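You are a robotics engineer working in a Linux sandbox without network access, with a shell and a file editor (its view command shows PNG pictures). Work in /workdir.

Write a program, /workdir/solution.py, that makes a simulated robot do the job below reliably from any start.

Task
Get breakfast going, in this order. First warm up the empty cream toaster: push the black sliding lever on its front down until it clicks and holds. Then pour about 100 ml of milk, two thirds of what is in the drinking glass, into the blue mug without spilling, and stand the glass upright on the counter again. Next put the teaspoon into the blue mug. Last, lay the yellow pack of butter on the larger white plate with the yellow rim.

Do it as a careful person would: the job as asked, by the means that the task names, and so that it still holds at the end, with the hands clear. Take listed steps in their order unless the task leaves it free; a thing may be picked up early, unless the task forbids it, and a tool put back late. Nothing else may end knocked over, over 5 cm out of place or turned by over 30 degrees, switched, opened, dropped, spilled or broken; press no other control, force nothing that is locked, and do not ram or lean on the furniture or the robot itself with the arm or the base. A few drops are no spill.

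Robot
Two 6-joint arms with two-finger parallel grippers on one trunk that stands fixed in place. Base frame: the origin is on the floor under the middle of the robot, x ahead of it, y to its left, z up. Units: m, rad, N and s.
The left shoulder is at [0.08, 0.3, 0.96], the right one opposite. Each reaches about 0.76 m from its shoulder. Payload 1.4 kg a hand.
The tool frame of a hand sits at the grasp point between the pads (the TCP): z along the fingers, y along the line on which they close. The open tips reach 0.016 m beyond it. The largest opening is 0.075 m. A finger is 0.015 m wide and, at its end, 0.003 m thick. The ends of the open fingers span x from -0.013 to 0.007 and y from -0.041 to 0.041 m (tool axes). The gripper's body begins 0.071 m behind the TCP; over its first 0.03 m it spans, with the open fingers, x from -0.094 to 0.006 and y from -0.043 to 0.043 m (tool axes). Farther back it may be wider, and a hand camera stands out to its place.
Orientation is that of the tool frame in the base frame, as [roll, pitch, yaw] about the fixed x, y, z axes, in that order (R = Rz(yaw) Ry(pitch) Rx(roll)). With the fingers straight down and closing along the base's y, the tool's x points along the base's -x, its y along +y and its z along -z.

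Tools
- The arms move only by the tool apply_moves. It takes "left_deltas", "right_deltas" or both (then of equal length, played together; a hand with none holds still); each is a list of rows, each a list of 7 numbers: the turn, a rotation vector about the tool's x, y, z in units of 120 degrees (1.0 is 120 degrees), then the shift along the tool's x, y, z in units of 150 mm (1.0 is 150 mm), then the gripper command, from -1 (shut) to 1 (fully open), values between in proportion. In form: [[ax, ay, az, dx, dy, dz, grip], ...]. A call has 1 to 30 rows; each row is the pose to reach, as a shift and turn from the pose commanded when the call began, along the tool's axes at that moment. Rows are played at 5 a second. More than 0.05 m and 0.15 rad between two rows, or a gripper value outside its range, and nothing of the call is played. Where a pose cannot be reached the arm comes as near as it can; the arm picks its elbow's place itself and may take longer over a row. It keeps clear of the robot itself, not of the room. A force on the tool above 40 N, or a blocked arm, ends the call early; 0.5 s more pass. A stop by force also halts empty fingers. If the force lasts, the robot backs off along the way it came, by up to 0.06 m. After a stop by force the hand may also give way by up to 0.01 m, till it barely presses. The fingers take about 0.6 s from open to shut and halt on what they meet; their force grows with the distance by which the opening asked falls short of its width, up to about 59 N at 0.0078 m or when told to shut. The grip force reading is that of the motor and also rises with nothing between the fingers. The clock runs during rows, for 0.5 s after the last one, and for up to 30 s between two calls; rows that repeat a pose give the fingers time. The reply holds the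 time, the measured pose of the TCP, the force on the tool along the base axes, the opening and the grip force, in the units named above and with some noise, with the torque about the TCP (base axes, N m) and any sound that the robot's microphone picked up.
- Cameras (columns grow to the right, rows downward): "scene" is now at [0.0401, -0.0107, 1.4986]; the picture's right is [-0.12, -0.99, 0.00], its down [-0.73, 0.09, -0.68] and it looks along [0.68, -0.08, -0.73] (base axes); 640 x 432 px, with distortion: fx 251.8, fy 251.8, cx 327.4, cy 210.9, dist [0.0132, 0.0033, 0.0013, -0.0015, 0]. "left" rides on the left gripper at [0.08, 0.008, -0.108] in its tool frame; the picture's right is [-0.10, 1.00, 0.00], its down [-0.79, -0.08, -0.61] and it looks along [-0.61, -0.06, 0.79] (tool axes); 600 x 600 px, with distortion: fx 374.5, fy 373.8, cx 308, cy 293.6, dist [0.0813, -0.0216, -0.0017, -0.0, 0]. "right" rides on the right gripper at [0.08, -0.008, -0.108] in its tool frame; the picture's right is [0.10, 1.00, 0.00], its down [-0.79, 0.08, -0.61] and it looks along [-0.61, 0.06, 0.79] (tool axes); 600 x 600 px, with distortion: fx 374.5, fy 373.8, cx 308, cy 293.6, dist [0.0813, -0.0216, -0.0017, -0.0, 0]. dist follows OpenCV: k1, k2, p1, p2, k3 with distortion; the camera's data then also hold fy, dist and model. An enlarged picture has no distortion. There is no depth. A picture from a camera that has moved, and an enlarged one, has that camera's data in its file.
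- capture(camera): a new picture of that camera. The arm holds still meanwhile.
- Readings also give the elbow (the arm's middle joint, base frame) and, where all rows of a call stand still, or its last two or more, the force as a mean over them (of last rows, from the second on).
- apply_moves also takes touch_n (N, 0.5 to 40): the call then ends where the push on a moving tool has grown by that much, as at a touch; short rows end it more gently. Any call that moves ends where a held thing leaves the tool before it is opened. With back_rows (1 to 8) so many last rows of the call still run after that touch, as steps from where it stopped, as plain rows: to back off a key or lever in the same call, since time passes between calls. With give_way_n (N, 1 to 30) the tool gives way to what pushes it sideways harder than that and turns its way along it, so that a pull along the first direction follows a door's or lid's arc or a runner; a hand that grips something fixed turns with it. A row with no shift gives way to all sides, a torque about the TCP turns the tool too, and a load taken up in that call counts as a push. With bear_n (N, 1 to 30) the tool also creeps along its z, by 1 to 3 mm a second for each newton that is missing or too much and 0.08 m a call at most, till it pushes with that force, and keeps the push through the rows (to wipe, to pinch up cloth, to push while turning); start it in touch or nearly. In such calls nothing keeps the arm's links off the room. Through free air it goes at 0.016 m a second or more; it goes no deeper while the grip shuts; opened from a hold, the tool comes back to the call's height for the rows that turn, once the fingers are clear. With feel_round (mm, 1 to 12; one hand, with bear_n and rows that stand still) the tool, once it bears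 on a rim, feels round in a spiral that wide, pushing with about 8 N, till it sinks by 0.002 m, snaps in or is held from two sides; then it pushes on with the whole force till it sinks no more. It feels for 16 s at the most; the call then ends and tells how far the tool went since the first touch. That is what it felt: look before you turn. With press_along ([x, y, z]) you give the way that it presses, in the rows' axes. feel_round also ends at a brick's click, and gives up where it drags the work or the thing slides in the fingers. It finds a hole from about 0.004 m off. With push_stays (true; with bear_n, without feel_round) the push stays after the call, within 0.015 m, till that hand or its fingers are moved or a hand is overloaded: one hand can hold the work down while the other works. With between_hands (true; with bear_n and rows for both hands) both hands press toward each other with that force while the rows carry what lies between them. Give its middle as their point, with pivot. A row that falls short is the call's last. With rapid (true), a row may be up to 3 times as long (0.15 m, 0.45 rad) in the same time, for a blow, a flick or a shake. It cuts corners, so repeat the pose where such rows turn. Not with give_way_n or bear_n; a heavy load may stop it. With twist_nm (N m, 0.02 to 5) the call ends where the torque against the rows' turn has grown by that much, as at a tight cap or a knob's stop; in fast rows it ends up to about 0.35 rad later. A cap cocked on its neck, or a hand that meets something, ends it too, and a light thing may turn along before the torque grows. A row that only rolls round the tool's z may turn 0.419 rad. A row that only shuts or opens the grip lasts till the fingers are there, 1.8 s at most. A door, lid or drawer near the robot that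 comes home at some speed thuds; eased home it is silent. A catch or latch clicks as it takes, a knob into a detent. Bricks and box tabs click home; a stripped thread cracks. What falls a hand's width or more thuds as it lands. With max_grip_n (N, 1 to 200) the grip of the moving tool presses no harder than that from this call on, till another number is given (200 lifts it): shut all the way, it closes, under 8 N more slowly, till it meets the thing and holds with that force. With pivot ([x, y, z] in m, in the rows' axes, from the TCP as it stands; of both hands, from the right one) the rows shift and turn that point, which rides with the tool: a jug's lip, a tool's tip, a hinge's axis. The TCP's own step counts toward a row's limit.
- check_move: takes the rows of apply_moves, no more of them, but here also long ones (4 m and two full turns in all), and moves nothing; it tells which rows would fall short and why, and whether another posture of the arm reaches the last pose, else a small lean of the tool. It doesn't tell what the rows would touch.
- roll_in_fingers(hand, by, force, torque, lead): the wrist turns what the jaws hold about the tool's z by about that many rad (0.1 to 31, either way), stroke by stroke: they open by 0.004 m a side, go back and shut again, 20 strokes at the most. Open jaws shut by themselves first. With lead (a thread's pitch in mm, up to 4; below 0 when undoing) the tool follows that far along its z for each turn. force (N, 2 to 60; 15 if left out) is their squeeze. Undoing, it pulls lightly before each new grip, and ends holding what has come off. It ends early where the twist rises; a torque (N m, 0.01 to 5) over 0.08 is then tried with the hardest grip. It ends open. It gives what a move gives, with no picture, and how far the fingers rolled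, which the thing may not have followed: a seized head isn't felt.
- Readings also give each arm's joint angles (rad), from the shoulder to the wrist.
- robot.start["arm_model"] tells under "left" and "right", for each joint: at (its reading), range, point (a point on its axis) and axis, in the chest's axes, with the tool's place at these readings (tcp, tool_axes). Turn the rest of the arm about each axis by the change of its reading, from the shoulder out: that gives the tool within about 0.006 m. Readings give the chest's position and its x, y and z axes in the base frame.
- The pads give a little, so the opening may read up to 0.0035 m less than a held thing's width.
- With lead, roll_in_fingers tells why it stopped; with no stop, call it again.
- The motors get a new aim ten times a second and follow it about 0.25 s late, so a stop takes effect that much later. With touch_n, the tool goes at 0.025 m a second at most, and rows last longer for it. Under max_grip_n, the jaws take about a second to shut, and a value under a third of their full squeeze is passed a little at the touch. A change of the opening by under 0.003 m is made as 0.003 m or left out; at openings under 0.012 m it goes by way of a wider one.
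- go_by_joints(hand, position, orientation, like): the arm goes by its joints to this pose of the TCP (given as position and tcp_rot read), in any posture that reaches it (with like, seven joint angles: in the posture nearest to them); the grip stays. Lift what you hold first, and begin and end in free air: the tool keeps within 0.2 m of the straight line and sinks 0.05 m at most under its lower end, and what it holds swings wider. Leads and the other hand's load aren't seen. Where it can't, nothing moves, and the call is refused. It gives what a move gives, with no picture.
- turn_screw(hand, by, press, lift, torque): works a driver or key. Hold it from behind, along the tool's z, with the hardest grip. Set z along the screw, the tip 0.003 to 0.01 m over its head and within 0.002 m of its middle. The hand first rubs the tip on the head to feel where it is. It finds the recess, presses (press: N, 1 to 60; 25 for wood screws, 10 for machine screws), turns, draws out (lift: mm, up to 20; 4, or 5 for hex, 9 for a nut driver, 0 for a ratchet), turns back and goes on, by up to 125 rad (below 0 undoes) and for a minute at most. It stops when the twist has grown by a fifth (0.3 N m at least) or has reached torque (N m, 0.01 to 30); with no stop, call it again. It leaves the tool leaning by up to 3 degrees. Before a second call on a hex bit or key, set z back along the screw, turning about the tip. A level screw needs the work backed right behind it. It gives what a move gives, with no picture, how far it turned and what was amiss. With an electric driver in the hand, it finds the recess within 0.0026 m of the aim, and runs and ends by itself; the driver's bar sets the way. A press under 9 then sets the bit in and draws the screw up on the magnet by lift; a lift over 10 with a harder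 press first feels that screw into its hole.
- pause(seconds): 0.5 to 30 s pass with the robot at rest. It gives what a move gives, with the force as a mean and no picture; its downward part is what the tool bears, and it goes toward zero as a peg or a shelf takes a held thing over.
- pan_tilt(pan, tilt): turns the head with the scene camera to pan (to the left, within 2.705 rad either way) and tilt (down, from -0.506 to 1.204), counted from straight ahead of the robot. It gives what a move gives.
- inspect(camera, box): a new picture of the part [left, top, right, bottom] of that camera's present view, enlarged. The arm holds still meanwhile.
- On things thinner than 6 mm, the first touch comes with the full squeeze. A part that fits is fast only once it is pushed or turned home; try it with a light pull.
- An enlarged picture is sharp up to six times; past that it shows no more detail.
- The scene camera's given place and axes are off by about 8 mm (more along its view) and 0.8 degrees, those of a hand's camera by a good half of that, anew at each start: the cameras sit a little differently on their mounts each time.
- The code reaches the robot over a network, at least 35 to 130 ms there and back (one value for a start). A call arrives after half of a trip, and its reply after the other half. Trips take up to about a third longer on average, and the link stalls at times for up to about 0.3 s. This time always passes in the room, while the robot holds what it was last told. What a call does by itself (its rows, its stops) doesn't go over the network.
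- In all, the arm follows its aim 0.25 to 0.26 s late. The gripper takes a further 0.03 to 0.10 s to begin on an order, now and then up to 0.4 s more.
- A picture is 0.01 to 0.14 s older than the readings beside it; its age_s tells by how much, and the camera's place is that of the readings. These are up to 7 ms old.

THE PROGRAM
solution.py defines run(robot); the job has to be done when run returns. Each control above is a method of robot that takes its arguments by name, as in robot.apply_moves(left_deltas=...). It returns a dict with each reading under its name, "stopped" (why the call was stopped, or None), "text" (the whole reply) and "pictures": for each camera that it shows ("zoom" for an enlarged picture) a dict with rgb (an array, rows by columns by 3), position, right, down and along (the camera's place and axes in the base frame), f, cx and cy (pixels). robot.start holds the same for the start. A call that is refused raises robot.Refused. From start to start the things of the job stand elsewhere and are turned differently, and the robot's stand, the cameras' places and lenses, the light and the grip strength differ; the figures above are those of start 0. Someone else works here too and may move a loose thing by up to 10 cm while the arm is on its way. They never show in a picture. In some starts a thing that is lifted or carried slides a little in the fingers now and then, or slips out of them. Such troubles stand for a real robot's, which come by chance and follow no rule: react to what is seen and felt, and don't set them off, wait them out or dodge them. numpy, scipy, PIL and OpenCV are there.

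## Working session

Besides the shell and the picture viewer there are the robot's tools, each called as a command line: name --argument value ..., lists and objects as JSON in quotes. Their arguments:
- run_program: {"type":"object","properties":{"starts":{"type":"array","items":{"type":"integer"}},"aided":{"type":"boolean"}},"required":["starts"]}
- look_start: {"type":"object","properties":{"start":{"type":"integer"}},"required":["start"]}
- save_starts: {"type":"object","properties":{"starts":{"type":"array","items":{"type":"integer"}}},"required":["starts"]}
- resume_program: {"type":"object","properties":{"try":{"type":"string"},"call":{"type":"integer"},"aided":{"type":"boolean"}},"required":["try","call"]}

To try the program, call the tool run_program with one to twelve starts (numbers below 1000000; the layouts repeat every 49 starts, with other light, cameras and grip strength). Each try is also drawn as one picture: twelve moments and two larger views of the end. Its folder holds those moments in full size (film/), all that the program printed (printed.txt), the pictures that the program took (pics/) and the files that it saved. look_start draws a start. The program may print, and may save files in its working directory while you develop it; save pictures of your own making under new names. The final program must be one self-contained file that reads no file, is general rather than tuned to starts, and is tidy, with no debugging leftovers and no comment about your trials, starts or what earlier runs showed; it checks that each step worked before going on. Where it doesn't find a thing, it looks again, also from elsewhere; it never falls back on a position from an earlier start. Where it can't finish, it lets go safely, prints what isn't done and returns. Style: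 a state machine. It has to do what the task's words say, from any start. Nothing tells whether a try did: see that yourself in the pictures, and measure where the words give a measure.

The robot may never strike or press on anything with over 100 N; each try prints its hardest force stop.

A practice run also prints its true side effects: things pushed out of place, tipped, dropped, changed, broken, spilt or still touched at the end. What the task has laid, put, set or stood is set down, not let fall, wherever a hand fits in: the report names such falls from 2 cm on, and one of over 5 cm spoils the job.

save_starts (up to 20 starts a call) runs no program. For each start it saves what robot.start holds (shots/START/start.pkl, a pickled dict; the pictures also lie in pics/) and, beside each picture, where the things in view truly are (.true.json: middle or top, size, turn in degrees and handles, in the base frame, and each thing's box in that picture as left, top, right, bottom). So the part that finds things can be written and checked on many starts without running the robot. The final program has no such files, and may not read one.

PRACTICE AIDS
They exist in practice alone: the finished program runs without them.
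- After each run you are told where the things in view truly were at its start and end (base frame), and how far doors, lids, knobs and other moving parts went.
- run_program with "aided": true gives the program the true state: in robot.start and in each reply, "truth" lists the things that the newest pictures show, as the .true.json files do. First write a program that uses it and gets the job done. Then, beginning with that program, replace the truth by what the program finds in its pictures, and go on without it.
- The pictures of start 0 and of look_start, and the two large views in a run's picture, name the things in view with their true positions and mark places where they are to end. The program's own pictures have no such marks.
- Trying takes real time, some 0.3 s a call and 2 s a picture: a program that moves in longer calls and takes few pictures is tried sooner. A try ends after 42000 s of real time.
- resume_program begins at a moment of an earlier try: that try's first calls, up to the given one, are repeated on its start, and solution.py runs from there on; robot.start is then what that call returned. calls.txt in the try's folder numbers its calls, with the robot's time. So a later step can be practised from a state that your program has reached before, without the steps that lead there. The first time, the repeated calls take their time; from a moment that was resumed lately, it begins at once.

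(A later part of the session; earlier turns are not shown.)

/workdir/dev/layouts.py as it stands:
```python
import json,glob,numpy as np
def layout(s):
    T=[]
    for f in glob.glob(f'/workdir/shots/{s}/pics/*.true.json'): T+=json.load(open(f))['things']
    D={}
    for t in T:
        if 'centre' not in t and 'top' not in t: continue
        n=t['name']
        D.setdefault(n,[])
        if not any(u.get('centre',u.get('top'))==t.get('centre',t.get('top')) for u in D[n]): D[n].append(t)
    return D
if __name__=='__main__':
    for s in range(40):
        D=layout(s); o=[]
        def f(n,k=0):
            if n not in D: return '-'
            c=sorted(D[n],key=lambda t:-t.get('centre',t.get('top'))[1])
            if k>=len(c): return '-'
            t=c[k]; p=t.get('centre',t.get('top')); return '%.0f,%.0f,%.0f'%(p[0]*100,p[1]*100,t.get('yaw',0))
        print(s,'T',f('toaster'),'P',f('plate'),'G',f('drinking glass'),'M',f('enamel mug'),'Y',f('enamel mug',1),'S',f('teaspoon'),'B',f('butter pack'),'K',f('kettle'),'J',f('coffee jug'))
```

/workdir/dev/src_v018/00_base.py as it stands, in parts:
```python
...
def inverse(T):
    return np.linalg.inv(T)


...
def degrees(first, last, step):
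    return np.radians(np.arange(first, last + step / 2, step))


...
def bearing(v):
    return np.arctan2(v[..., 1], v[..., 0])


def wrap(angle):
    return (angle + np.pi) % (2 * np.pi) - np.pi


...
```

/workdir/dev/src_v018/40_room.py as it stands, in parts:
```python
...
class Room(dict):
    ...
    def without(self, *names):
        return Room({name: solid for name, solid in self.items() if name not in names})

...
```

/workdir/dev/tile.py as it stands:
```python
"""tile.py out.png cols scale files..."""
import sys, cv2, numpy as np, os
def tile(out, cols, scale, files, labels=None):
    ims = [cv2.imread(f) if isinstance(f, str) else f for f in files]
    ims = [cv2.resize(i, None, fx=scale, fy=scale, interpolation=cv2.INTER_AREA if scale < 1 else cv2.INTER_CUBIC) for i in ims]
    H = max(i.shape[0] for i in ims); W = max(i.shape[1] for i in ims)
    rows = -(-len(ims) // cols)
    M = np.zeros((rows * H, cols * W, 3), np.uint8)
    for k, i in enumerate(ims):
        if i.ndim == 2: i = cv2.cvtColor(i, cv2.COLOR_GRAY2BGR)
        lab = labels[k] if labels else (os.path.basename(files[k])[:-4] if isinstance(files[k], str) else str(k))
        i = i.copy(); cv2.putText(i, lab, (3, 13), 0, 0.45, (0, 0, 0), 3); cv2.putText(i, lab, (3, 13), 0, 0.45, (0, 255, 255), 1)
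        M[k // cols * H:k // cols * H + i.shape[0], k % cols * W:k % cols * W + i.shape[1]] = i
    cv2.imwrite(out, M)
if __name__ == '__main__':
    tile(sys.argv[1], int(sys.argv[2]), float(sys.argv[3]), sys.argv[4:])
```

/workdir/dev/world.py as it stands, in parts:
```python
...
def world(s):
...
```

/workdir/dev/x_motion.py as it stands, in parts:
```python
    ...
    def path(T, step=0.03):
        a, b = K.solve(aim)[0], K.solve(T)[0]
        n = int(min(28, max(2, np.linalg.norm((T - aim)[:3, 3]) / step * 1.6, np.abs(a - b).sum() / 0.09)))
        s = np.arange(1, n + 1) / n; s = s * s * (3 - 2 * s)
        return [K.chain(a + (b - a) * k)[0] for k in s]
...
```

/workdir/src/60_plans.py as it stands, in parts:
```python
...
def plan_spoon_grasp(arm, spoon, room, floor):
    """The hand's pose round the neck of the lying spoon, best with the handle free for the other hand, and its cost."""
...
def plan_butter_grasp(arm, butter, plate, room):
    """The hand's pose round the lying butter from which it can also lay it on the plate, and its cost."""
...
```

```bash
cd /workdir; cat src/10_view.py src/20_plate.py src/22_solids.py
```

```text
# ---------------------------------------------------------------- pictures
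class View:
    """A picture without distortion, and the pose of its camera."""

    def __init__(self, picture):
        self.K = np.array([[picture["f"], 0, picture["cx"]], [0, picture.get("fy", picture["f"]), picture["cy"]], [0, 0, 1.0]])
        self.rgb = np.ascontiguousarray(picture["rgb"][..., :3])
        self.free = np.ones(self.rgb.shape[:2], bool)
        if "dist" in picture:
            size = self.rgb.shape[1::-1]
            maps = cv2.initUndistortRectifyMap(self.K, np.array(picture["dist"], float), None, self.K, size, cv2.CV_32FC1)
            self.rgb = cv2.remap(self.rgb, *maps, cv2.INTER_CUBIC, borderMode=cv2.BORDER_REPLICATE)
            self.free = cv2.remap(self.free.astype(np.uint8), *maps, cv2.INTER_NEAREST) > 0
        axes = np.column_stack([picture[k] for k in ("right", "down", "along")])
        self.T = pose(picture["position"], Rotation.from_matrix(axes).as_matrix())
        self.grey = cv2.cvtColor(self.rgb, cv2.COLOR_RGB2GRAY).astype(np.float32)

    @property
    def eye(self):
        return self.T[:3, 3]

    def project(self, points, T=None):
        T = self.T if T is None else T
        local = (np.asarray(points, float) - T[:3, 3]) @ T[:3, :3]
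        return (local @ self.K.T)[..., :2] / np.maximum(local[..., 2:], 1e-4)

    def rays(self, pixels):
        pixels = np.asarray(pixels, float)
        flat = (pixels - self.K[:2, 2]) / np.diag(self.K)[:2]
        return unit(np.concatenate([flat, np.ones_like(flat[..., :1])], -1) @ self.T[:3, :3].T)

    def drop(self, pixels, height=0.0):
        """Where the pixels' rays meet the level plane at this height over the counter."""
        rays = self.rays(pixels)
        return self.eye + rays * (COUNTER + height - self.eye[2]) / np.minimum(rays[..., 2:], -1e-3)

    def pixel_size(self, point):
        return (np.asarray(point) - self.eye) @ self.T[:3, 2] / self.K[0, 0]

    def shows(self, pixels):
        return sample(self.free.astype(np.float32), pixels) > 0.99

    def silhouette(self, points, grow=0):
        """The pixels that a convex solid covers."""
        points = points[(points - self.eye) @ self.T[:3, 2] > 0.005]
        mask = np.zeros(self.free.shape, np.uint8)
        if len(points) > 2:
            cv2.fillConvexPoly(mask, cv2.convexHull(np.int32(self.project(points).clip(-2e4, 2e4))), 1)
        return cv2.dilate(mask, np.ones((2 * grow + 1,) * 2)) > 0

    def hide(self, parts, grow):
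        for part in parts:
            self.free &= ~self.silhouette(part, grow)

    def tint(self, name):
        """How yellow or blue each pixel is, whatever the brightness."""
        r, g, b = np.moveaxis(cv2.GaussianBlur(self.rgb.astype(np.float32), (0, 0), 0.8), -1, 0)
        lead = np.minimum(r, 1.3 * g) - b - 1.5 * np.maximum(r - 1.45 * g, 0) if name == "yellow" else b - r
        return lead / (np.maximum(np.maximum(r, g), b) + 12)


def sample(image, pixels):
    """The image's values at these (column, row) places; 0 outside."""
    pixels = np.asarray(pixels, np.float32)
    flat = np.clip(pixels.reshape(-1, 2), -1e4, 1e4)
    flat = np.concatenate([flat, np.zeros((-len(flat) % 1024, 2), np.float32)]).reshape(-1, 1024, 2)
    values = cv2.remap(image, flat, None, cv2.INTER_LINEAR).reshape((-1,) + image.shape[2:])
    return values[:pixels.size // 2].reshape(pixels.shape[:-1] + image.shape[2:])


def blur(image, sigma):
    return cv2.GaussianBlur(image, (0, 0), sigma)


def blobs(mask, least):
    """The mask's connected parts of at least so many pixels, largest first."""
    _, labels, stats, _ = cv2.connectedComponentsWithStats(mask.astype(np.uint8))
    order = 1 + np.argsort(-stats[1:, cv2.CC_STAT_AREA])
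    return [labels == k for k in order[:12] if stats[k, cv2.CC_STAT_AREA] >= least]


def pixels_of(mask):
    return np.argwhere(mask)[:, ::-1].astype(float)


class Grid:
    """A raster over a rectangle of the counter: rows along x, columns along y."""

    def __init__(self, low, high, cell):
        self.low, self.cell = np.array(low, float), cell
        self.shape = tuple(np.round((np.array(high) - low) / cell).astype(int))

    def place(self, cells, height=0.0):
        xy = self.low + np.asarray(cells, float) * self.cell
        return np.concatenate([xy, np.full(xy.shape[:-1] + (1,), COUNTER + height)], -1)

    def points(self, height=0.0):
        return self.place(np.moveaxis(np.indices(self.shape), 0, -1), height)

    def draw(self, view, image, height=0.0):
        """The image of a view as seen from above, and where that is valid."""
        pixels = view.project(self.points(height))
        return sample(image, pixels), view.shows(pixels)


# ---------------------------------------------------------------- the counter's pattern as a map
def speckle(grey, valid):
    weight = valid.astype(np.float32)
    mean = lambda image, sigma: blur(image * weight, sigma) / (blur(weight, sigma) + 1e-4)
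    detail = mean(grey, 0.8) - mean(grey, 5)
    return weight * detail / np.sqrt(mean(detail ** 2, 8) + 9)


class CounterMap:
    """The stone's pattern as the head sees it; a hand's camera finds its true pose against it."""

    PATCH = 16

    def __init__(self, views):
        self.grid = Grid((0.34, -0.80), (0.95, 0.65), 0.001)
        grey, best = np.zeros(self.grid.shape, np.float32), np.zeros(self.grid.shape)
        for view in views:
            layer, valid = self.grid.draw(view, view.grey)
            rank = ndimage.distance_transform_edt(valid)
            grey[rank > best] = layer[rank > best]
            best = np.maximum(best, rank)
        self.pattern = speckle(grey, best > 0)
        grain = np.sqrt(np.abs(cv2.cornerMinEigenVal(blur(grey, 1.2), 9)))
        stone = np.uint8(blur(np.float32(grain > 0.3 * np.percentile(grain[best > 0], 80)), 5) > 0.62)
        for operation in (cv2.MORPH_OPEN, cv2.MORPH_CLOSE):
            stone = cv2.morphologyEx(stone, operation, cv2.getStructuringElement(cv2.MORPH_ELLIPSE, (21, 21)))
        self.stone = np.float32(np.any(blobs(stone, 4000), axis=0)) * (best > 0)
        self.stony = cv2.blur(self.stone, (2 * self.PATCH,) * 2) > 0.85
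        self.eye = views[0].eye

    def bare(self, points):
        """Whether the head saw plain stone at these points."""
        return sample(self.stone, (points[..., 1::-1] - self.grid.low[::-1]) / self.grid.cell) > 0.5

    def matches(self, view, reach, least):
        """Points of the map and the pixels that show them."""
        low = np.maximum(view.eye[:2] - 0.45, self.grid.low)
        corner = np.round((low - self.grid.low) / self.grid.cell).astype(int)
        end = np.minimum(corner + 900, self.grid.shape)
        part = Grid(self.grid.place(corner)[:2], self.grid.place(end)[:2], self.grid.cell)
        height = view.eye[2] - COUNTER
        layer, valid = part.draw(view, blur(view.grey, max(0.5, 0.12 / max(height, 0.05))))
        valid &= np.linalg.norm(part.points() - view.eye, axis=-1) < 5 * height
        seen, n = speckle(layer, valid), self.PATCH
        whole = cv2.erode(valid.astype(np.uint8), np.ones((2 * n + 1,) * 2), borderValue=0)
        whole &= self.stony[corner[0]:end[0], corner[1]:end[1]]
        stride = int(np.clip(np.sqrt(whole.sum() / 200), 6, 30))
        padded = np.pad(self.pattern, reach + n)
        found = []
        for i, j in np.argwhere(whole[::stride, ::stride]) * stride:
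            patch = seen[i - n:i + n + 1, j - n:j + n + 1]
            a, b = corner + (i, j)
            window = padded[a:a + 2 * (reach + n) + 1, b:b + 2 * (reach + n) + 1]
            score = cv2.matchTemplate(window, patch, cv2.TM_CCOEFF_NORMED)
            _, top, _, (v, u) = cv2.minMaxLoc(score)
            if top < least or patch.std() < 0.6 or min(u, v) < 1 or max(u, v) > 2 * reach - 1:
                continue
            fine = [0.5 * (p - q) / min(p + q - 2 * top, -1e-6) for p, q in ((score[u - 1, v], score[u + 1, v]), (score[u, v - 1], score[u, v + 1]))]
            found.append([i, j, i + u - reach + fine[0], j + v - reach + fine[1]])
        found = np.array(found).reshape(-1, 4)
        return part.place(found[:, 2:]), view.project(part.place(found[:, :2]))

    def locate(self, view, hand, mount, spread):
        """The step from a hand's supposed pose to its true one, and what is left of that pose's covariance `spread`.

        None if its camera's view doesn't show the pattern."""
        whiten = np.linalg.cholesky(np.linalg.inv(spread)).T

        def misses(step, points, pixels):
            view.T = nudged(hand, step) @ mount
            far = np.linalg.norm(points - view.eye, axis=1)[:, None]
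            return (view.project(points) - pixels) / view.K[0, 0] * far / (0.0002 + 0.0006 * far)

        def misfit(step, points, pixels):
            return np.concatenate([misses(step, points, pixels).ravel() * np.sqrt(min(1, 15 / len(points))), whiten @ step])

        def settle(step, reaches):
            for reach in reaches:
                view.T = nudged(hand, step) @ mount
                points, pixels = self.matches(view, reach, np.interp(reach, (4, 14), (0.5, 0.42)))
                if len(points) < 8:
                    return None
                seen = view.drop(pixels)[:, :2] * 1000
                good = cv2.estimateAffine2D(seen, points[:, :2] * 1000, ransacReprojThreshold=1.2 + reach / 12)[1].ravel() > 0
                if good.sum() < 7:
                    return None
                best = optimize.least_squares(misfit, step, args=(points[good], pixels[good]), x_scale=0.01, method="lm")
                step = best.x
            good = np.linalg.norm(misses(step, points, pixels), axis=1) < 3
            if good.sum() < max(15, 0.6 * len(good)) or np.linalg.norm(step[:3]) > 0.08 or np.linalg.norm(step[3:]) > 0.2:
                return None
            return (step, np.linalg.inv(best.jac.T @ best.jac)) if np.linalg.eigvalsh(np.cov(points[good, :2].T))[1] > 0.015 ** 2 else None

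        found = settle(np.zeros(6), (14, 8, 4))
        for axis, lean in ((0, 0), (0, 0.06), (0, -0.06), (2, 0.06), (2, -0.06)):
            found = found or settle(np.concatenate([np.zeros(3), lean * (hand @ mount)[:3, axis]]), (50, 20, 8, 4))
        return found


# ---------------------------------------------------------------- finding things
def ring_points(view, centre):
    """Pixels along the middle of the plate's yellow ring."""
    tint, radii = view.tint("yellow"), RING_RADIUS + np.linspace(-0.022, 0.022, 45)
    pixels = view.project(np.stack([circle(r, RING_HEIGHT, 96) for r in radii], 1) + on_counter(centre))
    weight = (sample(tint, pixels) - 0.3).clip(0, 0.15) / 0.15
    width = weight.sum(1)
    good = view.shows(pixels).all(1) & (width > 8) & (width < 26) & (weight[:, [0, -1]].sum(1) == 0)
    return (pixels * weight[..., None]).sum(1)[good] / width[good, None]


def find_plate(view):
    """The middle of the plate with the yellow rim."""
    grid = Grid((0.25, -0.9), (1.0, 0.8), 0.004)
    yellow = (grid.draw(view, view.tint("yellow"), RING_HEIGHT)[0] > 0.35).astype(np.float32)
    radius = np.hypot(*(np.indices((71, 71)) - 35)) * grid.cell
    ring, inside = np.abs(radius - RING_RADIUS) < 0.005, radius < RING_RADIUS - 0.018
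    score = cv2.filter2D(yellow, -1, ring / ring.sum() - inside / inside.sum(), borderType=cv2.BORDER_CONSTANT)
    if score.max() < 0.4:
        return None
    centre = grid.place(np.unravel_index(score.argmax(), score.shape))[:2]
    points = view.drop(ring_points(view, centre), RING_HEIGHT)[:, :2]
    if len(points) < 25:
        return None
    misfit = lambda c: np.linalg.norm(points - c, axis=1) - RING_RADIUS
    return on_counter(optimize.least_squares(misfit, centre, loss="soft_l1", f_scale=0.001).x)


def seat_head(view, plate):
    """The step that corrects the head camera's tilt and height, so that the plate's ring is round and true to size."""
    first, pixels = view.T, ring_points(view, plate)

    def misfit(x):
        view.T = nudged(first, np.array([0, 0, *x[2:], 0]))
        miss = np.linalg.norm(view.drop(pixels, RING_HEIGHT)[:, :2] - x[:2], axis=1) - RING_RADIUS
        return np.concatenate([miss / 0.0006, x[2:] / [0.008, 0.012, 0.012]])

    x = optimize.least_squares(misfit, [*plate[:2], 0, 0, 0], loss="soft_l1", x_scale=0.01).x
    view.T = first
    return np.array([0, 0, *x[2:], 0])


def hull_of(pixels):
    """The convex hull's corners, and the outward normals of the sides that begin at them."""
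    corners = pixels[cv2.convexHull(pixels.astype(np.float32), returnPoints=False).ravel()]
    sides = np.roll(corners, -1, 0) - corners
    return corners, unit(np.column_stack([sides[:, 1], -sides[:, 0]]) + 1e-9)


def fit_solid(view, shape, x, scale, strength, reaches=(0.016, 0.008, 0.004, 0.002)):
    """Moves a convex solid, given by its points shape(x), till its outline lies on the picture's edges.

    Returns x and the share of the outline that is borne out."""
    x, share = np.array(x, float), 0.0
    for reach in reaches:
        points = shape(x)
        if ((points - view.eye) @ view.T[:3, 2]).min() < 0.02:
            return x, 0.0
        corners, normals = hull_of(view.project(points))
        ends = np.vstack([corners, corners[:1]])
        run = np.concatenate([[0], np.cumsum(np.linalg.norm(np.diff(ends, axis=0), axis=1))])
        at = (np.arange(120) + 0.5) / 120 * run[-1]
        spots = np.column_stack([np.interp(at, run, ends[:, k]) for k in (0, 1)])
        normals = normals[np.searchsorted(run, at) - 1]
        metre = 1 / view.pixel_size(points.mean(0))
        offsets = np.arange(-reach * metre - 8, reach * metre + 2.1, 0.5)
        lines = spots[:, None] + offsets[:, None] * normals[:, None]
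        edge = (strength(lines) * view.shows(lines + 2 * normals[:, None]) * view.shows(lines))[:, 16:-4]
        visible = view.shows(spots + 3 * normals)
        found = visible & (edge.max(1) > 1)
        edge = edge * np.exp(-0.5 * (offsets[16:-4] / (reach * metre)) ** 2)
        hits = lines[np.arange(120), 16 + edge.argmax(1)][found]
        if len(hits) < 20:
            return x, 0.0

        def misfit(step):
            corners, normals = hull_of(view.project(shape(x + step * scale)))
            return np.concatenate([(hits @ normals.T - (corners * normals).sum(1)).max(1) / (reach * metre / 4), 0.3 * step])

        best = optimize.least_squares(misfit, np.zeros(len(x)), loss="cauchy", max_nfev=15, diff_step=1e-3)
        x = x + best.x * scale
        share = (np.abs(best.fun[:len(hits)]) * reach / 4 < 0.0012).sum() / max(visible.sum(), 80)
    return x, share


def falling(image, least):
    """Edge strength for fit_solid: the image's value drops on the way out."""
    return lambda lines: -ndimage.gaussian_filter1d(sample(image, lines), 2, order=1, axis=1) / least


def thick_spots(view, mask, height, least, most):
    """Middles of the parts of a mask whose inscribed circle has a radius within these bounds."""
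    depth = cv2.distanceTransform(np.pad(mask.astype(np.uint8), 1), cv2.DIST_L2, 5)[1:-1, 1:-1]
    spots = []
    for _ in range(8):
        _, radius, _, middle = cv2.minMaxLoc(depth)
        place = view.drop(middle, height)
        if radius < 4:
            break
        if least < radius * view.pixel_size(place) < most and 0.3 < place[0] < 0.95 and abs(place[1]) < 0.8:
            spots.append(place[:2])
        cv2.circle(depth, middle, int(1.6 * radius), 0, -1)
    return spots


def filled(mask):
    """The mask with the holes of its parts closed."""
    return ndimage.binary_fill_holes(cv2.morphologyEx(mask.astype(np.uint8), cv2.MORPH_CLOSE, np.ones((5, 5))))


def mug_shape(x):
    return np.vstack([circle(MUG_RADIUS - 0.002, 0.002, 40), circle(MUG_RADIUS, MUG_HEIGHT - 0.001, 40)]) + on_counter(x)


def find_mug(view, hints=()):
    """The blue mug's foot, and the bearings that its handle may have."""
    tint = view.tint("blue")
    blue = (tint > 0.27) & view.free
    seeds = [foot[:2] for foot in hints]
    for part in blobs(blue, 400)[:2]:
        body = cv2.fillConvexPoly(np.zeros(blue.shape, np.uint8), cv2.convexHull(pixels_of(part).astype(np.int32)), 1)
        seeds += [spot for share in (0.5, 0.25) for spot in thick_spots(view, body, share * MUG_HEIGHT, 0.02, 0.07)[:1]]
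    found = [fit_solid(view, mug_shape, seed, 0.02, falling(tint, 0.02)) for seed in seeds]
    found = [(x, share) for x, share in found if share and blue[view.silhouette(mug_shape(x)) & view.free].mean() > 0.3]
    x, share = max(found, key=lambda f: f[1], default=(None, 0))
    if share < 0.45:
        return None
    return on_counter(x), handle_bearings(view, x, blue)


def handle_bearings(view, foot, blue):
    """The bearings that the mug's handle may have: one where it stands out from the body, else all those that don't."""
    loop = [(0.052, 0.068), (0.06, 0.068), (0.068, 0.065), (0.075, 0.056), (0.075, 0.044), (0.07, 0.033), (0.06, 0.025), (0.052, 0.023)]
    pixels = view.project(np.stack([circle(*spot, 36) for spot in loop], 1) + on_counter(foot))
    telling = sample((view.free & ~view.silhouette(mug_shape(foot), 2)).astype(np.float32), pixels) > 0.99
    hit = sample(cv2.dilate(blue.astype(np.float32), np.ones((5, 5))), pixels) > 0.5
    score = (telling * np.where(hit, 1, -1)).sum(1)
    bearings = np.arange(36) * np.pi / 18
    return bearings[score >= (score.max() if score.max() >= 2 else -1)]


def mug_is_missing(view, foot):
    """Whether the view shows something other than blue where the mug's wall should be."""
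    wall = view.silhouette(np.vstack([circle(MUG_RADIUS - 0.007, height) for height in (0.008, 0.07)]) + foot)
    wall &= view.free & ~view.silhouette(circle(MUG_RADIUS + 0.004, MUG_HEIGHT) + foot)
    return wall.sum() * view.pixel_size(foot) ** 2 > 0.0003 and (view.tint("blue")[wall] > 0.2).mean() < 0.85


def dark_in_mug(view, foot):
    """The area of thin dark things that show against the mug's white inside."""
    size, grey = view.pixel_size(foot + MUG_HEIGHT * UP), blur(view.grey, 0.7)
    inside = view.silhouette(circle(MUG_RADIUS - 0.007, MUG_HEIGHT) + foot) & view.free
    beside = cv2.morphologyEx(grey * inside, cv2.MORPH_CLOSE, np.ones((int(0.014 / size),) * 2))
    return (inside & (grey < 0.7 * beside)).sum() * size ** 2


def butter_points(rounding=0.004):
    """The pack's rounded corners in the frame of its underside."""
    signs, ways = np.column_stack(combinations(*[[-1, 1]] * 3)), unit(np.column_stack(combinations(*[[0, 1]] * 3))[1:-1])
    return (signs[:, None] * (BUTTER / 2 - rounding + (rounding - 0.0003) * ways)).reshape(-1, 3) + BUTTER[2] / 2 * UP


def find_butter(view, lift, hint=None):
    """The frame of the butter's underside: x along its length."""
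    tint, corners = view.tint("yellow"), butter_points() + lift * UP
    shape, edge = lambda x: carry(lying(x), corners), falling(tint, 0.025)
    if hint is not None:
        x, share = fit_solid(view, shape, [*hint[:2, 3], bearing(hint[:3, 0])], np.array([0.005, 0.005, 0.05]), edge, (0.008, 0.004, 0.002))
        if share > 0.7:
            return lying(x, lift)
    yellow = cv2.morphologyEx(((tint > 0.4) & view.free).astype(np.uint8), cv2.MORPH_CLOSE, np.ones((5, 5)))
    for hole in blobs(filled(yellow) & (yellow == 0), 1):
        if hole.sum() * view.pixel_size(view.drop(pixels_of(hole).mean(0), 0.04)) ** 2 < 0.0015:
            yellow[hole] = 1
    seeds = [[*spot, yaw] for spot in thick_spots(view, yellow, lift + BUTTER[2] / 2, 0.017, 0.06)[:3] for yaw in degrees(0, 135, 45)]
    found = [fit_solid(view, shape, seed, np.array([0.02, 0.02, 0.5]), edge, (0.02, 0.016, 0.008, 0.004, 0.002)) for seed in seeds]
    x, share = max(found, key=lambda fit: fit[1], default=(None, 0))
    return lying(x, lift) if share > 0.55 else None


def milk_shape(depth):
    """The column of milk in the frame of the glass's foot."""
    return np.vstack([circle(BORE, GLASS_FLOOR, 40), circle(BORE + BORE_TAPER * depth, GLASS_FLOOR + depth, 40)])


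def first_edge(view):
    """Edge strength for fit_solid: the first change of colour on the way out of an even patch."""
    image = view.rgb.astype(np.float32)

    def strength(lines):
        values = sample(image, lines)
        change = np.linalg.norm(ndimage.gaussian_filter1d(values, 2, order=1, axis=1), axis=-1)
        behind = np.roll(ndimage.uniform_filter1d(change, 10, axis=1), 10, axis=1)
        return np.sqrt(np.maximum(change / (behind + 1.0) - 1, 0))

    return strength


def find_glass(view, hints=()):
    """The glass's foot and the depth of the milk in it."""
    grey = blur(view.grey, 1.0)
    rough = np.sqrt(np.maximum(blur(grey ** 2, 3) - blur(grey, 3) ** 2, 0)) / (blur(grey, 3) + 1)
    colour = blur(view.rgb.astype(np.float32), 2)
    pale = (np.ptp(colour, axis=-1) < 0.28 * colour.max(-1)) & (grey > 0.9 * np.median(grey)) & view.free
    even = filled(cv2.morphologyEx((pale & (rough < 0.06)).astype(np.uint8), cv2.MORPH_CLOSE, np.ones((9, 9))) & pale)
    shape, found = lambda x: milk_shape(abs(x[2])) + on_counter(x), []
    seeds = [[*seed, depth] for seed in thick_spots(view, even, 0.035, 0.012, 0.042) for depth in (0.025, 0.055)]
    for seed in [[*foot[:2], depth] for foot, depth in hints] + seeds:
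        x, share = fit_solid(view, shape, seed, 0.02, first_edge(view), (0.012, 0.008, 0.004, 0.002))
        if share > 0.4 and 0.004 < x[2] < 0.09:
            inside = view.silhouette(shape(x)) & view.free
            under = view.silhouette(shape(x) - 0.012 * UP) & ~view.silhouette(shape(x) - 0.003 * UP)
            found.append((share * pale[inside].sum() ** 2 / (inside.sum() + 1) ** 2 * (1 - even[under].sum() / (under.sum() + 1)), *x))
    best = max(found, default=(0,))
    return (on_counter(best[1:]), best[3]) if best[0] > 0.45 else None


def refit_glass(view, frame, axis, depth):
    """The frame of a held glass that may have slid, or turned about the fingers' axis, and the depth of its milk."""
    def moved(x):
        hinge = pose(frame[:3, 3] + 0.06 * frame[:3, 2])
        return shifted(hinge @ pose(R=turn(axis * x[3])) @ inverse(hinge) @ frame, x[:3])

    def shape(x):
        T, points = moved(x), milk_shape(abs(x[4]))
        points[40:, 2] -= points[40:, :2] @ T[2, :2] / T[2, 2]
        return carry(T, points)

    scale, edge = np.array([0.005, 0.005, 0.01, 0.04, 0.02]), first_edge(view)
    seeds = [[0, 0, -slid, 0, guess] for slid in (0, 0.012) for guess in (depth, depth + 0.012, depth / 2)]
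    x, share = max((fit_solid(view, shape, seed, scale, edge, (0.012, 0.008, 0.004, 0.002)) for seed in seeds), key=lambda fit: fit[1])
    return (moved(x), abs(x[4])) if share > 0.6 else None
```

```bash
cd /workdir; cat > /tmp/t67.py <<'E'
import sys; sys.path.insert(0,'/workdir/dev')
from world import *
from multiprocessing import Pool
def one(s):
    w=world(s); a=w.left; room=w.room.without('spoon'); t0=time.time()
    B,c=plan_butter_grasp(a,w.butter,w.plate,room)
    d=w.butter[:3,3]-a.kinematics.base; rel=np.degrees(wrap(2*(bearing(w.butter[:3,0])-bearing(d)))/2)
    o='%d r %.3f rel %.0f'%(s,np.hypot(*d[:2]),rel)
    if B is None: return o+' NONE'
    L=inverse(w.butter)@B
    return o+' lean %.0f pitch %.0f cost %.1f %.1fs'%(np.degrees(np.arcsin(L[2,1])),np.degrees(np.arcsin(L[0,2])),c,time.time()-t0)
with Pool(4) as p:
    for o in p.imap(one,range(40)): print(o)
E
nproc; python3 /tmp/t67.py
```

```text
2
0 r 0.471 rel 18 lean 0 pitch 45 cost 0.2 0.5s
1 r 0.447 rel 26 lean 0 pitch 45 cost 0.2 0.4s
2 r 0.490 rel -56 lean 0 pitch 45 cost 0.2 0.5s
3 r 0.468 rel 25 lean 0 pitch 45 cost 0.2 0.5s
4 r 0.478 rel 7 lean 0 pitch -50 cost 0.2 0.4s
5 r 0.433 rel -6 lean 0 pitch -45 cost 0.2 0.4s
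6 r 0.515 rel -77 lean 8 pitch 45 cost 0.7 0.7s
7 r 0.501 rel 38 lean 0 pitch -50 cost 0.5 0.7s
8 r 0.493 rel -65 lean 0 pitch 45 cost 0.2 0.4s
9 r 0.468 rel 70 lean 0 pitch 50 cost 0.2 0.5s
10 r 0.528 rel 14 lean 0 pitch 50 cost 0.5 0.6s
11 r 0.514 rel 76 lean -8 pitch -50 cost 0.7 0.6s
12 r 0.487 rel -10 lean 0 pitch -45 cost 0.2 0.4s
13 r 0.466 rel 43 lean 0 pitch 40 cost 0.2 0.4s
14 r 0.545 rel 85 lean -20 pitch -45 cost 1.2 0.9s
15 r 0.518 rel -90 lean 16 pitch -35 cost 1.5 1.2s
16 r 0.561 rel -34 lean 0 pitch -45 cost 0.3 0.3s
17 r 0.484 rel -21 lean 0 pitch 40 cost 0.2 0.3s
18 r 0.520 rel -48 lean 0 pitch 40 cost 0.2 0.4s
19 r 0.569 rel -25 lean 0 pitch -45 cost 0.3 0.3s
20 r 0.501 rel -7 lean 0 pitch 45 cost 0.2 0.4s
21 r 0.441 rel -26 lean 0 pitch 45 cost 0.2 0.5s
22 r 0.452 rel -45 lean 0 pitch 45 cost 0.2 0.5s
23 r 0.519 rel 68 lean -4 pitch -50 cost 0.5 0.6s
24 r 0.586 rel 83 NONE
25 r 0.604 rel -2 lean -4 pitch -40 cost 0.4 0.2s
26 r 0.434 rel -11 lean 0 pitch 45 cost 0.2 0.5s
27 r 0.461 rel -29 lean 0 pitch 40 cost 0.2 0.4s
28 r 0.469 rel 88 lean -12 pitch -30 cost 0.8 2.4s
29 r 0.500 rel -38 lean 0 pitch 40 cost 0.2 0.5s
30 r 0.513 rel 62 lean 0 pitch -50 cost 0.2 0.5s
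31 r 0.523 rel -79 lean 12 pitch -45 cost 0.9 0.5s
32 r 0.543 rel 83 lean -20 pitch -43 cost 1.2 1.2s
33 r 0.520 rel -82 lean 12 pitch 35 cost 1.0 1.6s
34 r 0.547 rel -27 lean 0 pitch 45 cost 0.3 0.2s
35 r 0.521 rel -81 lean 12 pitch -40 cost 1.0 1.3s
36 r 0.549 rel -35 lean 0 pitch -40 cost 0.2 0.2s
37 r 0.552 rel -49 lean 0 pitch -50 cost 0.2 0.3s
38 r 0.485 rel -16 lean 0 pitch -45 cost 0.2 0.3s
39 r 0.493 rel 21 lean 0 pitch 45 cost 0.2 0.3s
```

```bash
cd /workdir; cat > /tmp/t68.py <<'E'
import sys; sys.path.insert(0,'/workdir/dev')
from world import *
import lib
from multiprocessing import Pool
def one(s):
    w=world(s); a=w.left; room=w.room; o=[]
    d=w.spoon[:3,3]-a.kinematics.base; rel=np.degrees(wrap(bearing(w.spoon[:3,0])-bearing(d)))
    G=plan_spoon_grasp.__globals__; old=G['pinches']
    for lim in (30,15,10):
        G['pinches']=lambda f,p,l,k: old(f,p,l[np.abs(l)<np.radians(lim+1)],k)
        B,c=plan_spoon_grasp(a,w.spoon,room,0.0015); L=inverse(w.spoon)@B
        o.append('lean %3.0f skew %3.0f pitch %3.0f c %.1f'%(np.degrees(np.arcsin(L[2,1])),np.degrees(np.arcsin(L[0,1])),np.degrees(np.arcsin(L[0,2])),c))
    G['pinches']=old
    return '%2d r %.3f rel %4.0f '%(s,np.hypot(*d[:2]),rel)+' | '.join(o if len(set(o))>1 else o[:1])
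with Pool(2) as p:
    for o in p.imap(one,range(40)): print(o)
E
python3 /tmp/t68.py; for r in 24 19 4 55 56 14 3 15; do echo "== $r"; cat runs/018_start$r/printed.txt | tr '\n' '|' | cut -c1-700; echo; done
```

```text
 0 r 0.487 rel -110 lean   5 skew  -0 pitch -10 c 0.0
 1 r 0.464 rel   52 lean  -5 skew  -0 pitch  10 c 0.0
 2 r 0.446 rel  142 lean   0 skew  -0 pitch -15 c 0.0
 3 r 0.476 rel   68 lean  -5 skew   0 pitch  15 c 0.0
 4 r 0.466 rel -170 lean   0 skew  -0 pitch -15 c 0.0
 5 r 0.499 rel   81 lean -10 skew   0 pitch  10 c 0.1
 6 r 0.476 rel -174 lean   0 skew  -0 pitch -15 c 0.0
 7 r 0.540 rel    7 lean -25 skew   9 pitch  20 c 0.9 | lean   0 skew   0 pitch  30 c 3.1 | lean   0 skew   0 pitch  30 c 3.1
 8 r 0.464 rel -143 lean   0 skew  -0 pitch -15 c 0.0
 9 r 0.495 rel   24 lean   0 skew   0 pitch  20 c 0.0
10 r 0.527 rel -148 lean  -5 skew  -0 pitch -25 c 0.1
11 r 0.466 rel -138 lean   0 skew  -0 pitch -15 c 0.0
12 r 0.476 rel  157 lean   0 skew  -0 pitch -15 c 0.0
13 r 0.456 rel   30 lean   0 skew   0 pitch  15 c 0.0
14 r 0.529 rel  -52 lean  10 skew  -0 pitch  20 c 0.1
15 r 0.469 rel -154 lean   0 skew  -0 pitch -15 c 0.0
16 r 0.541 rel  -11 lean  20 skew   0 pitch  20 c 0.6 | lean   0 skew   0 pitch  30 c 3.1 | lean   0 skew   0 pitch  30 c 3.1
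17 r 0.483 rel  142 lean   0 skew  -0 pitch -20 c 0.0
18 r 0.427 rel -114 lean  -0 skew  -0 pitch -10 c 0.0
19 r 0.535 rel    3 lean -25 skew   9 pitch  20 c 1.0 | lean   0 skew   0 pitch  25 c 3.1 | lean   0 skew   0 pitch  25 c 3.1
20 r 0.471 rel -143 lean   0 skew  -0 pitch -15 c 0.0
21 r 0.516 rel  -53 lean  10 skew   0 pitch  20 c 0.1
22 r 0.463 rel  -47 lean   0 skew   0 pitch  15 c 0.0
23 r 0.474 rel   60 lean  -5 skew  -0 pitch  15 c 0.0
24 r 0.496 rel   79 lean -10 skew   0 pitch  10 c 0.1
25 r 0.418 rel  113 lean  -0 skew   0 pitch  -5 c 0.0
26 r 0.453 rel -179 lean   0 skew  -0 pitch -15 c 0.0
27 r 0.483 rel  -33 lean   0 skew   0 pitch  20 c 0.0
28 r 0.475 rel -151 lean   0 skew  -0 pitch -15 c 0.0
29 r 0.494 rel  169 lean   0 skew  -0 pitch -20 c 0.0
30 r 0.518 rel   -9 lean   5 skew   0 pitch  20 c 0.1
31 r 0.523 rel   55 lean -10 skew   0 pitch  20 c 0.1
32 r 0.455 rel -133 lean   0 skew  -0 pitch -15 c 0.0
33 r 0.460 rel  -13 lean   0 skew   0 pitch  15 c 0.0
34 r 0.561 rel -170 lean   0 skew  -0 pitch -35 c 0.1
35 r 0.497 rel   26 lean   0 skew   0 pitch  20 c 0.0
36 r 0.509 rel  106 lean  -5 skew   0 pitch -25 c 0.1
37 r 0.547 rel  -12 lean  25 skew   0 pitch  20 c 0.8 | lean   0 skew   0 pitch  30 c 3.1 | lean   0 skew   0 pitch  30 c 3.1
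38 r 0.493 rel  -17 lean   0 skew   0 pitch  20 c 0.0
39 r 0.514 rel -134 lean  -5 skew  -0 pitch -25 c 0.1
== 24
[30 stopped: stopped in row 3 (left hand): the force on the tool passed its limit at 40 N (the readings are from after the stop); the commanded pose is now the measured one] glass 67.6 slid 7 left 53/53 slid 9 dark 6 [82 heard: pop] spoon 4.8 pass 2.4 dark 41 butter 68.0 take_butter: the butter slipped out of the fingers|butter 66.0 take_butter: the butter slipped out of the fingers|butter 66.0 take_butter: the butter slipped out of the fingers|butter 68.0 lay_on_plate: the butter slipped out of the fingers|butter 67.2 take_butter: the butter slipped out of the fingers|turn_butter: there is no way to take the butter|Not done: lay the butter on the plate|lost 4/45 

== 19
glass 67.8 left 55/53 dark 27 [79 heard: pop] spoon 1.9 pass_spoon: the right hand missed the spoon's handle|dark 30 spoon 1.9 pass_spoon: the right hand missed the spoon's handle|dark 23 spoon 4.9 pass 2.4 dark 102 butter 60.5 lost 3/49 

== 4
glass 66.5 left 54/53 slid 8 dark 14 [80 heard: pop] spoon 5.0 pass 2.6 dark 235 butter 60.4 lost 3/32 

== 55
[29 stopped: stopped in row 3 (left hand): the force on the tool passed its limit at 42 N (the readings are from after the stop); the commanded pose is now the measured one] press_lever: the left arm fell short: out of its reach|recover: the left arm fell short: out of its reach|[60 stopped: stopped in row 5 (left hand): the force on the tool passed its limit at 173 N (the readings are from after the stop); the commanded pose is now the measured one] press_lever: the left arm fell short: out of its reach|recover: the left arm fell short: out of its reach|[91 stopped: stopped in row 5 (left hand): the force on the tool passed its limit at 50 N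 (the readings are from after the stop); the comma

== 56
glass 64.4 left 53/53 dark 8 [76 heard: pop] spoon 5.1 pass 2.7 dark 43 butter 60.5 lost 5/31 

== 14
glass 65.8 left 53/53 slid 7 dark 29 [80 heard: pop] take_spoon: the fingers missed the spoon|dark 30 take_spoon: the spoon is not seen where it was|dark 31 spoon 5.0 pass 2.5 dark 118 butter 68.4 take_butter: the butter slipped out of the fingers|butter 67.2 lay_on_plate: the butter slipped out of the fingers|take_butter: the butter is not seen where it was|take_butter: the butter is not seen where it was|next_step: the butter is not to be seen|next_step: the butter is not to be seen|next_step: the butter is not to be seen|next_step: the butter is not to be seen|next_step: the butter is not to be seen|next_step: the butter is not to be seen|next_step: the butter is not to be seen|next_step:

== 3
[28 stopped: stopped in row 5 (left hand): the force on the tool passed its limit at 76 N (the readings are from after the stop); the commanded pose is now the measured one] press_lever: the left arm fell short: out of its reach|recover: the left arm fell short: out of its reach|[61 stopped: stopped in row 5 (left hand): the force on the tool passed its limit at 40 N (the readings are from after the stop); the commanded pose is now the measured one] press_lever: the left arm fell short: out of its reach|recover: the left arm fell short: out of its reach|glass 67.2 left 52/53 [136 heard: pop] dark 68 spoon 5.0 pass 2.7 dark 151 butter 61.1 lost 2/40 

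== 15
twice(18,18) twice(9,9) [45 stopped: stopped in row 5 (left hand): the force on the tool passed its limit at 40 N (the readings are from after the stop); the commanded pose is now the measured one] press_lever: the left arm fell short: out of its reach|recover: the left arm fell short: out of its reach|glass 67.4 left 57/53 [123 heard: pop] dark 23 twice(11,11) spoon 5.5 pass 2.9 dark 99 twice(16,16) twice(4,2) butter 65.4 lost 4/36 
```

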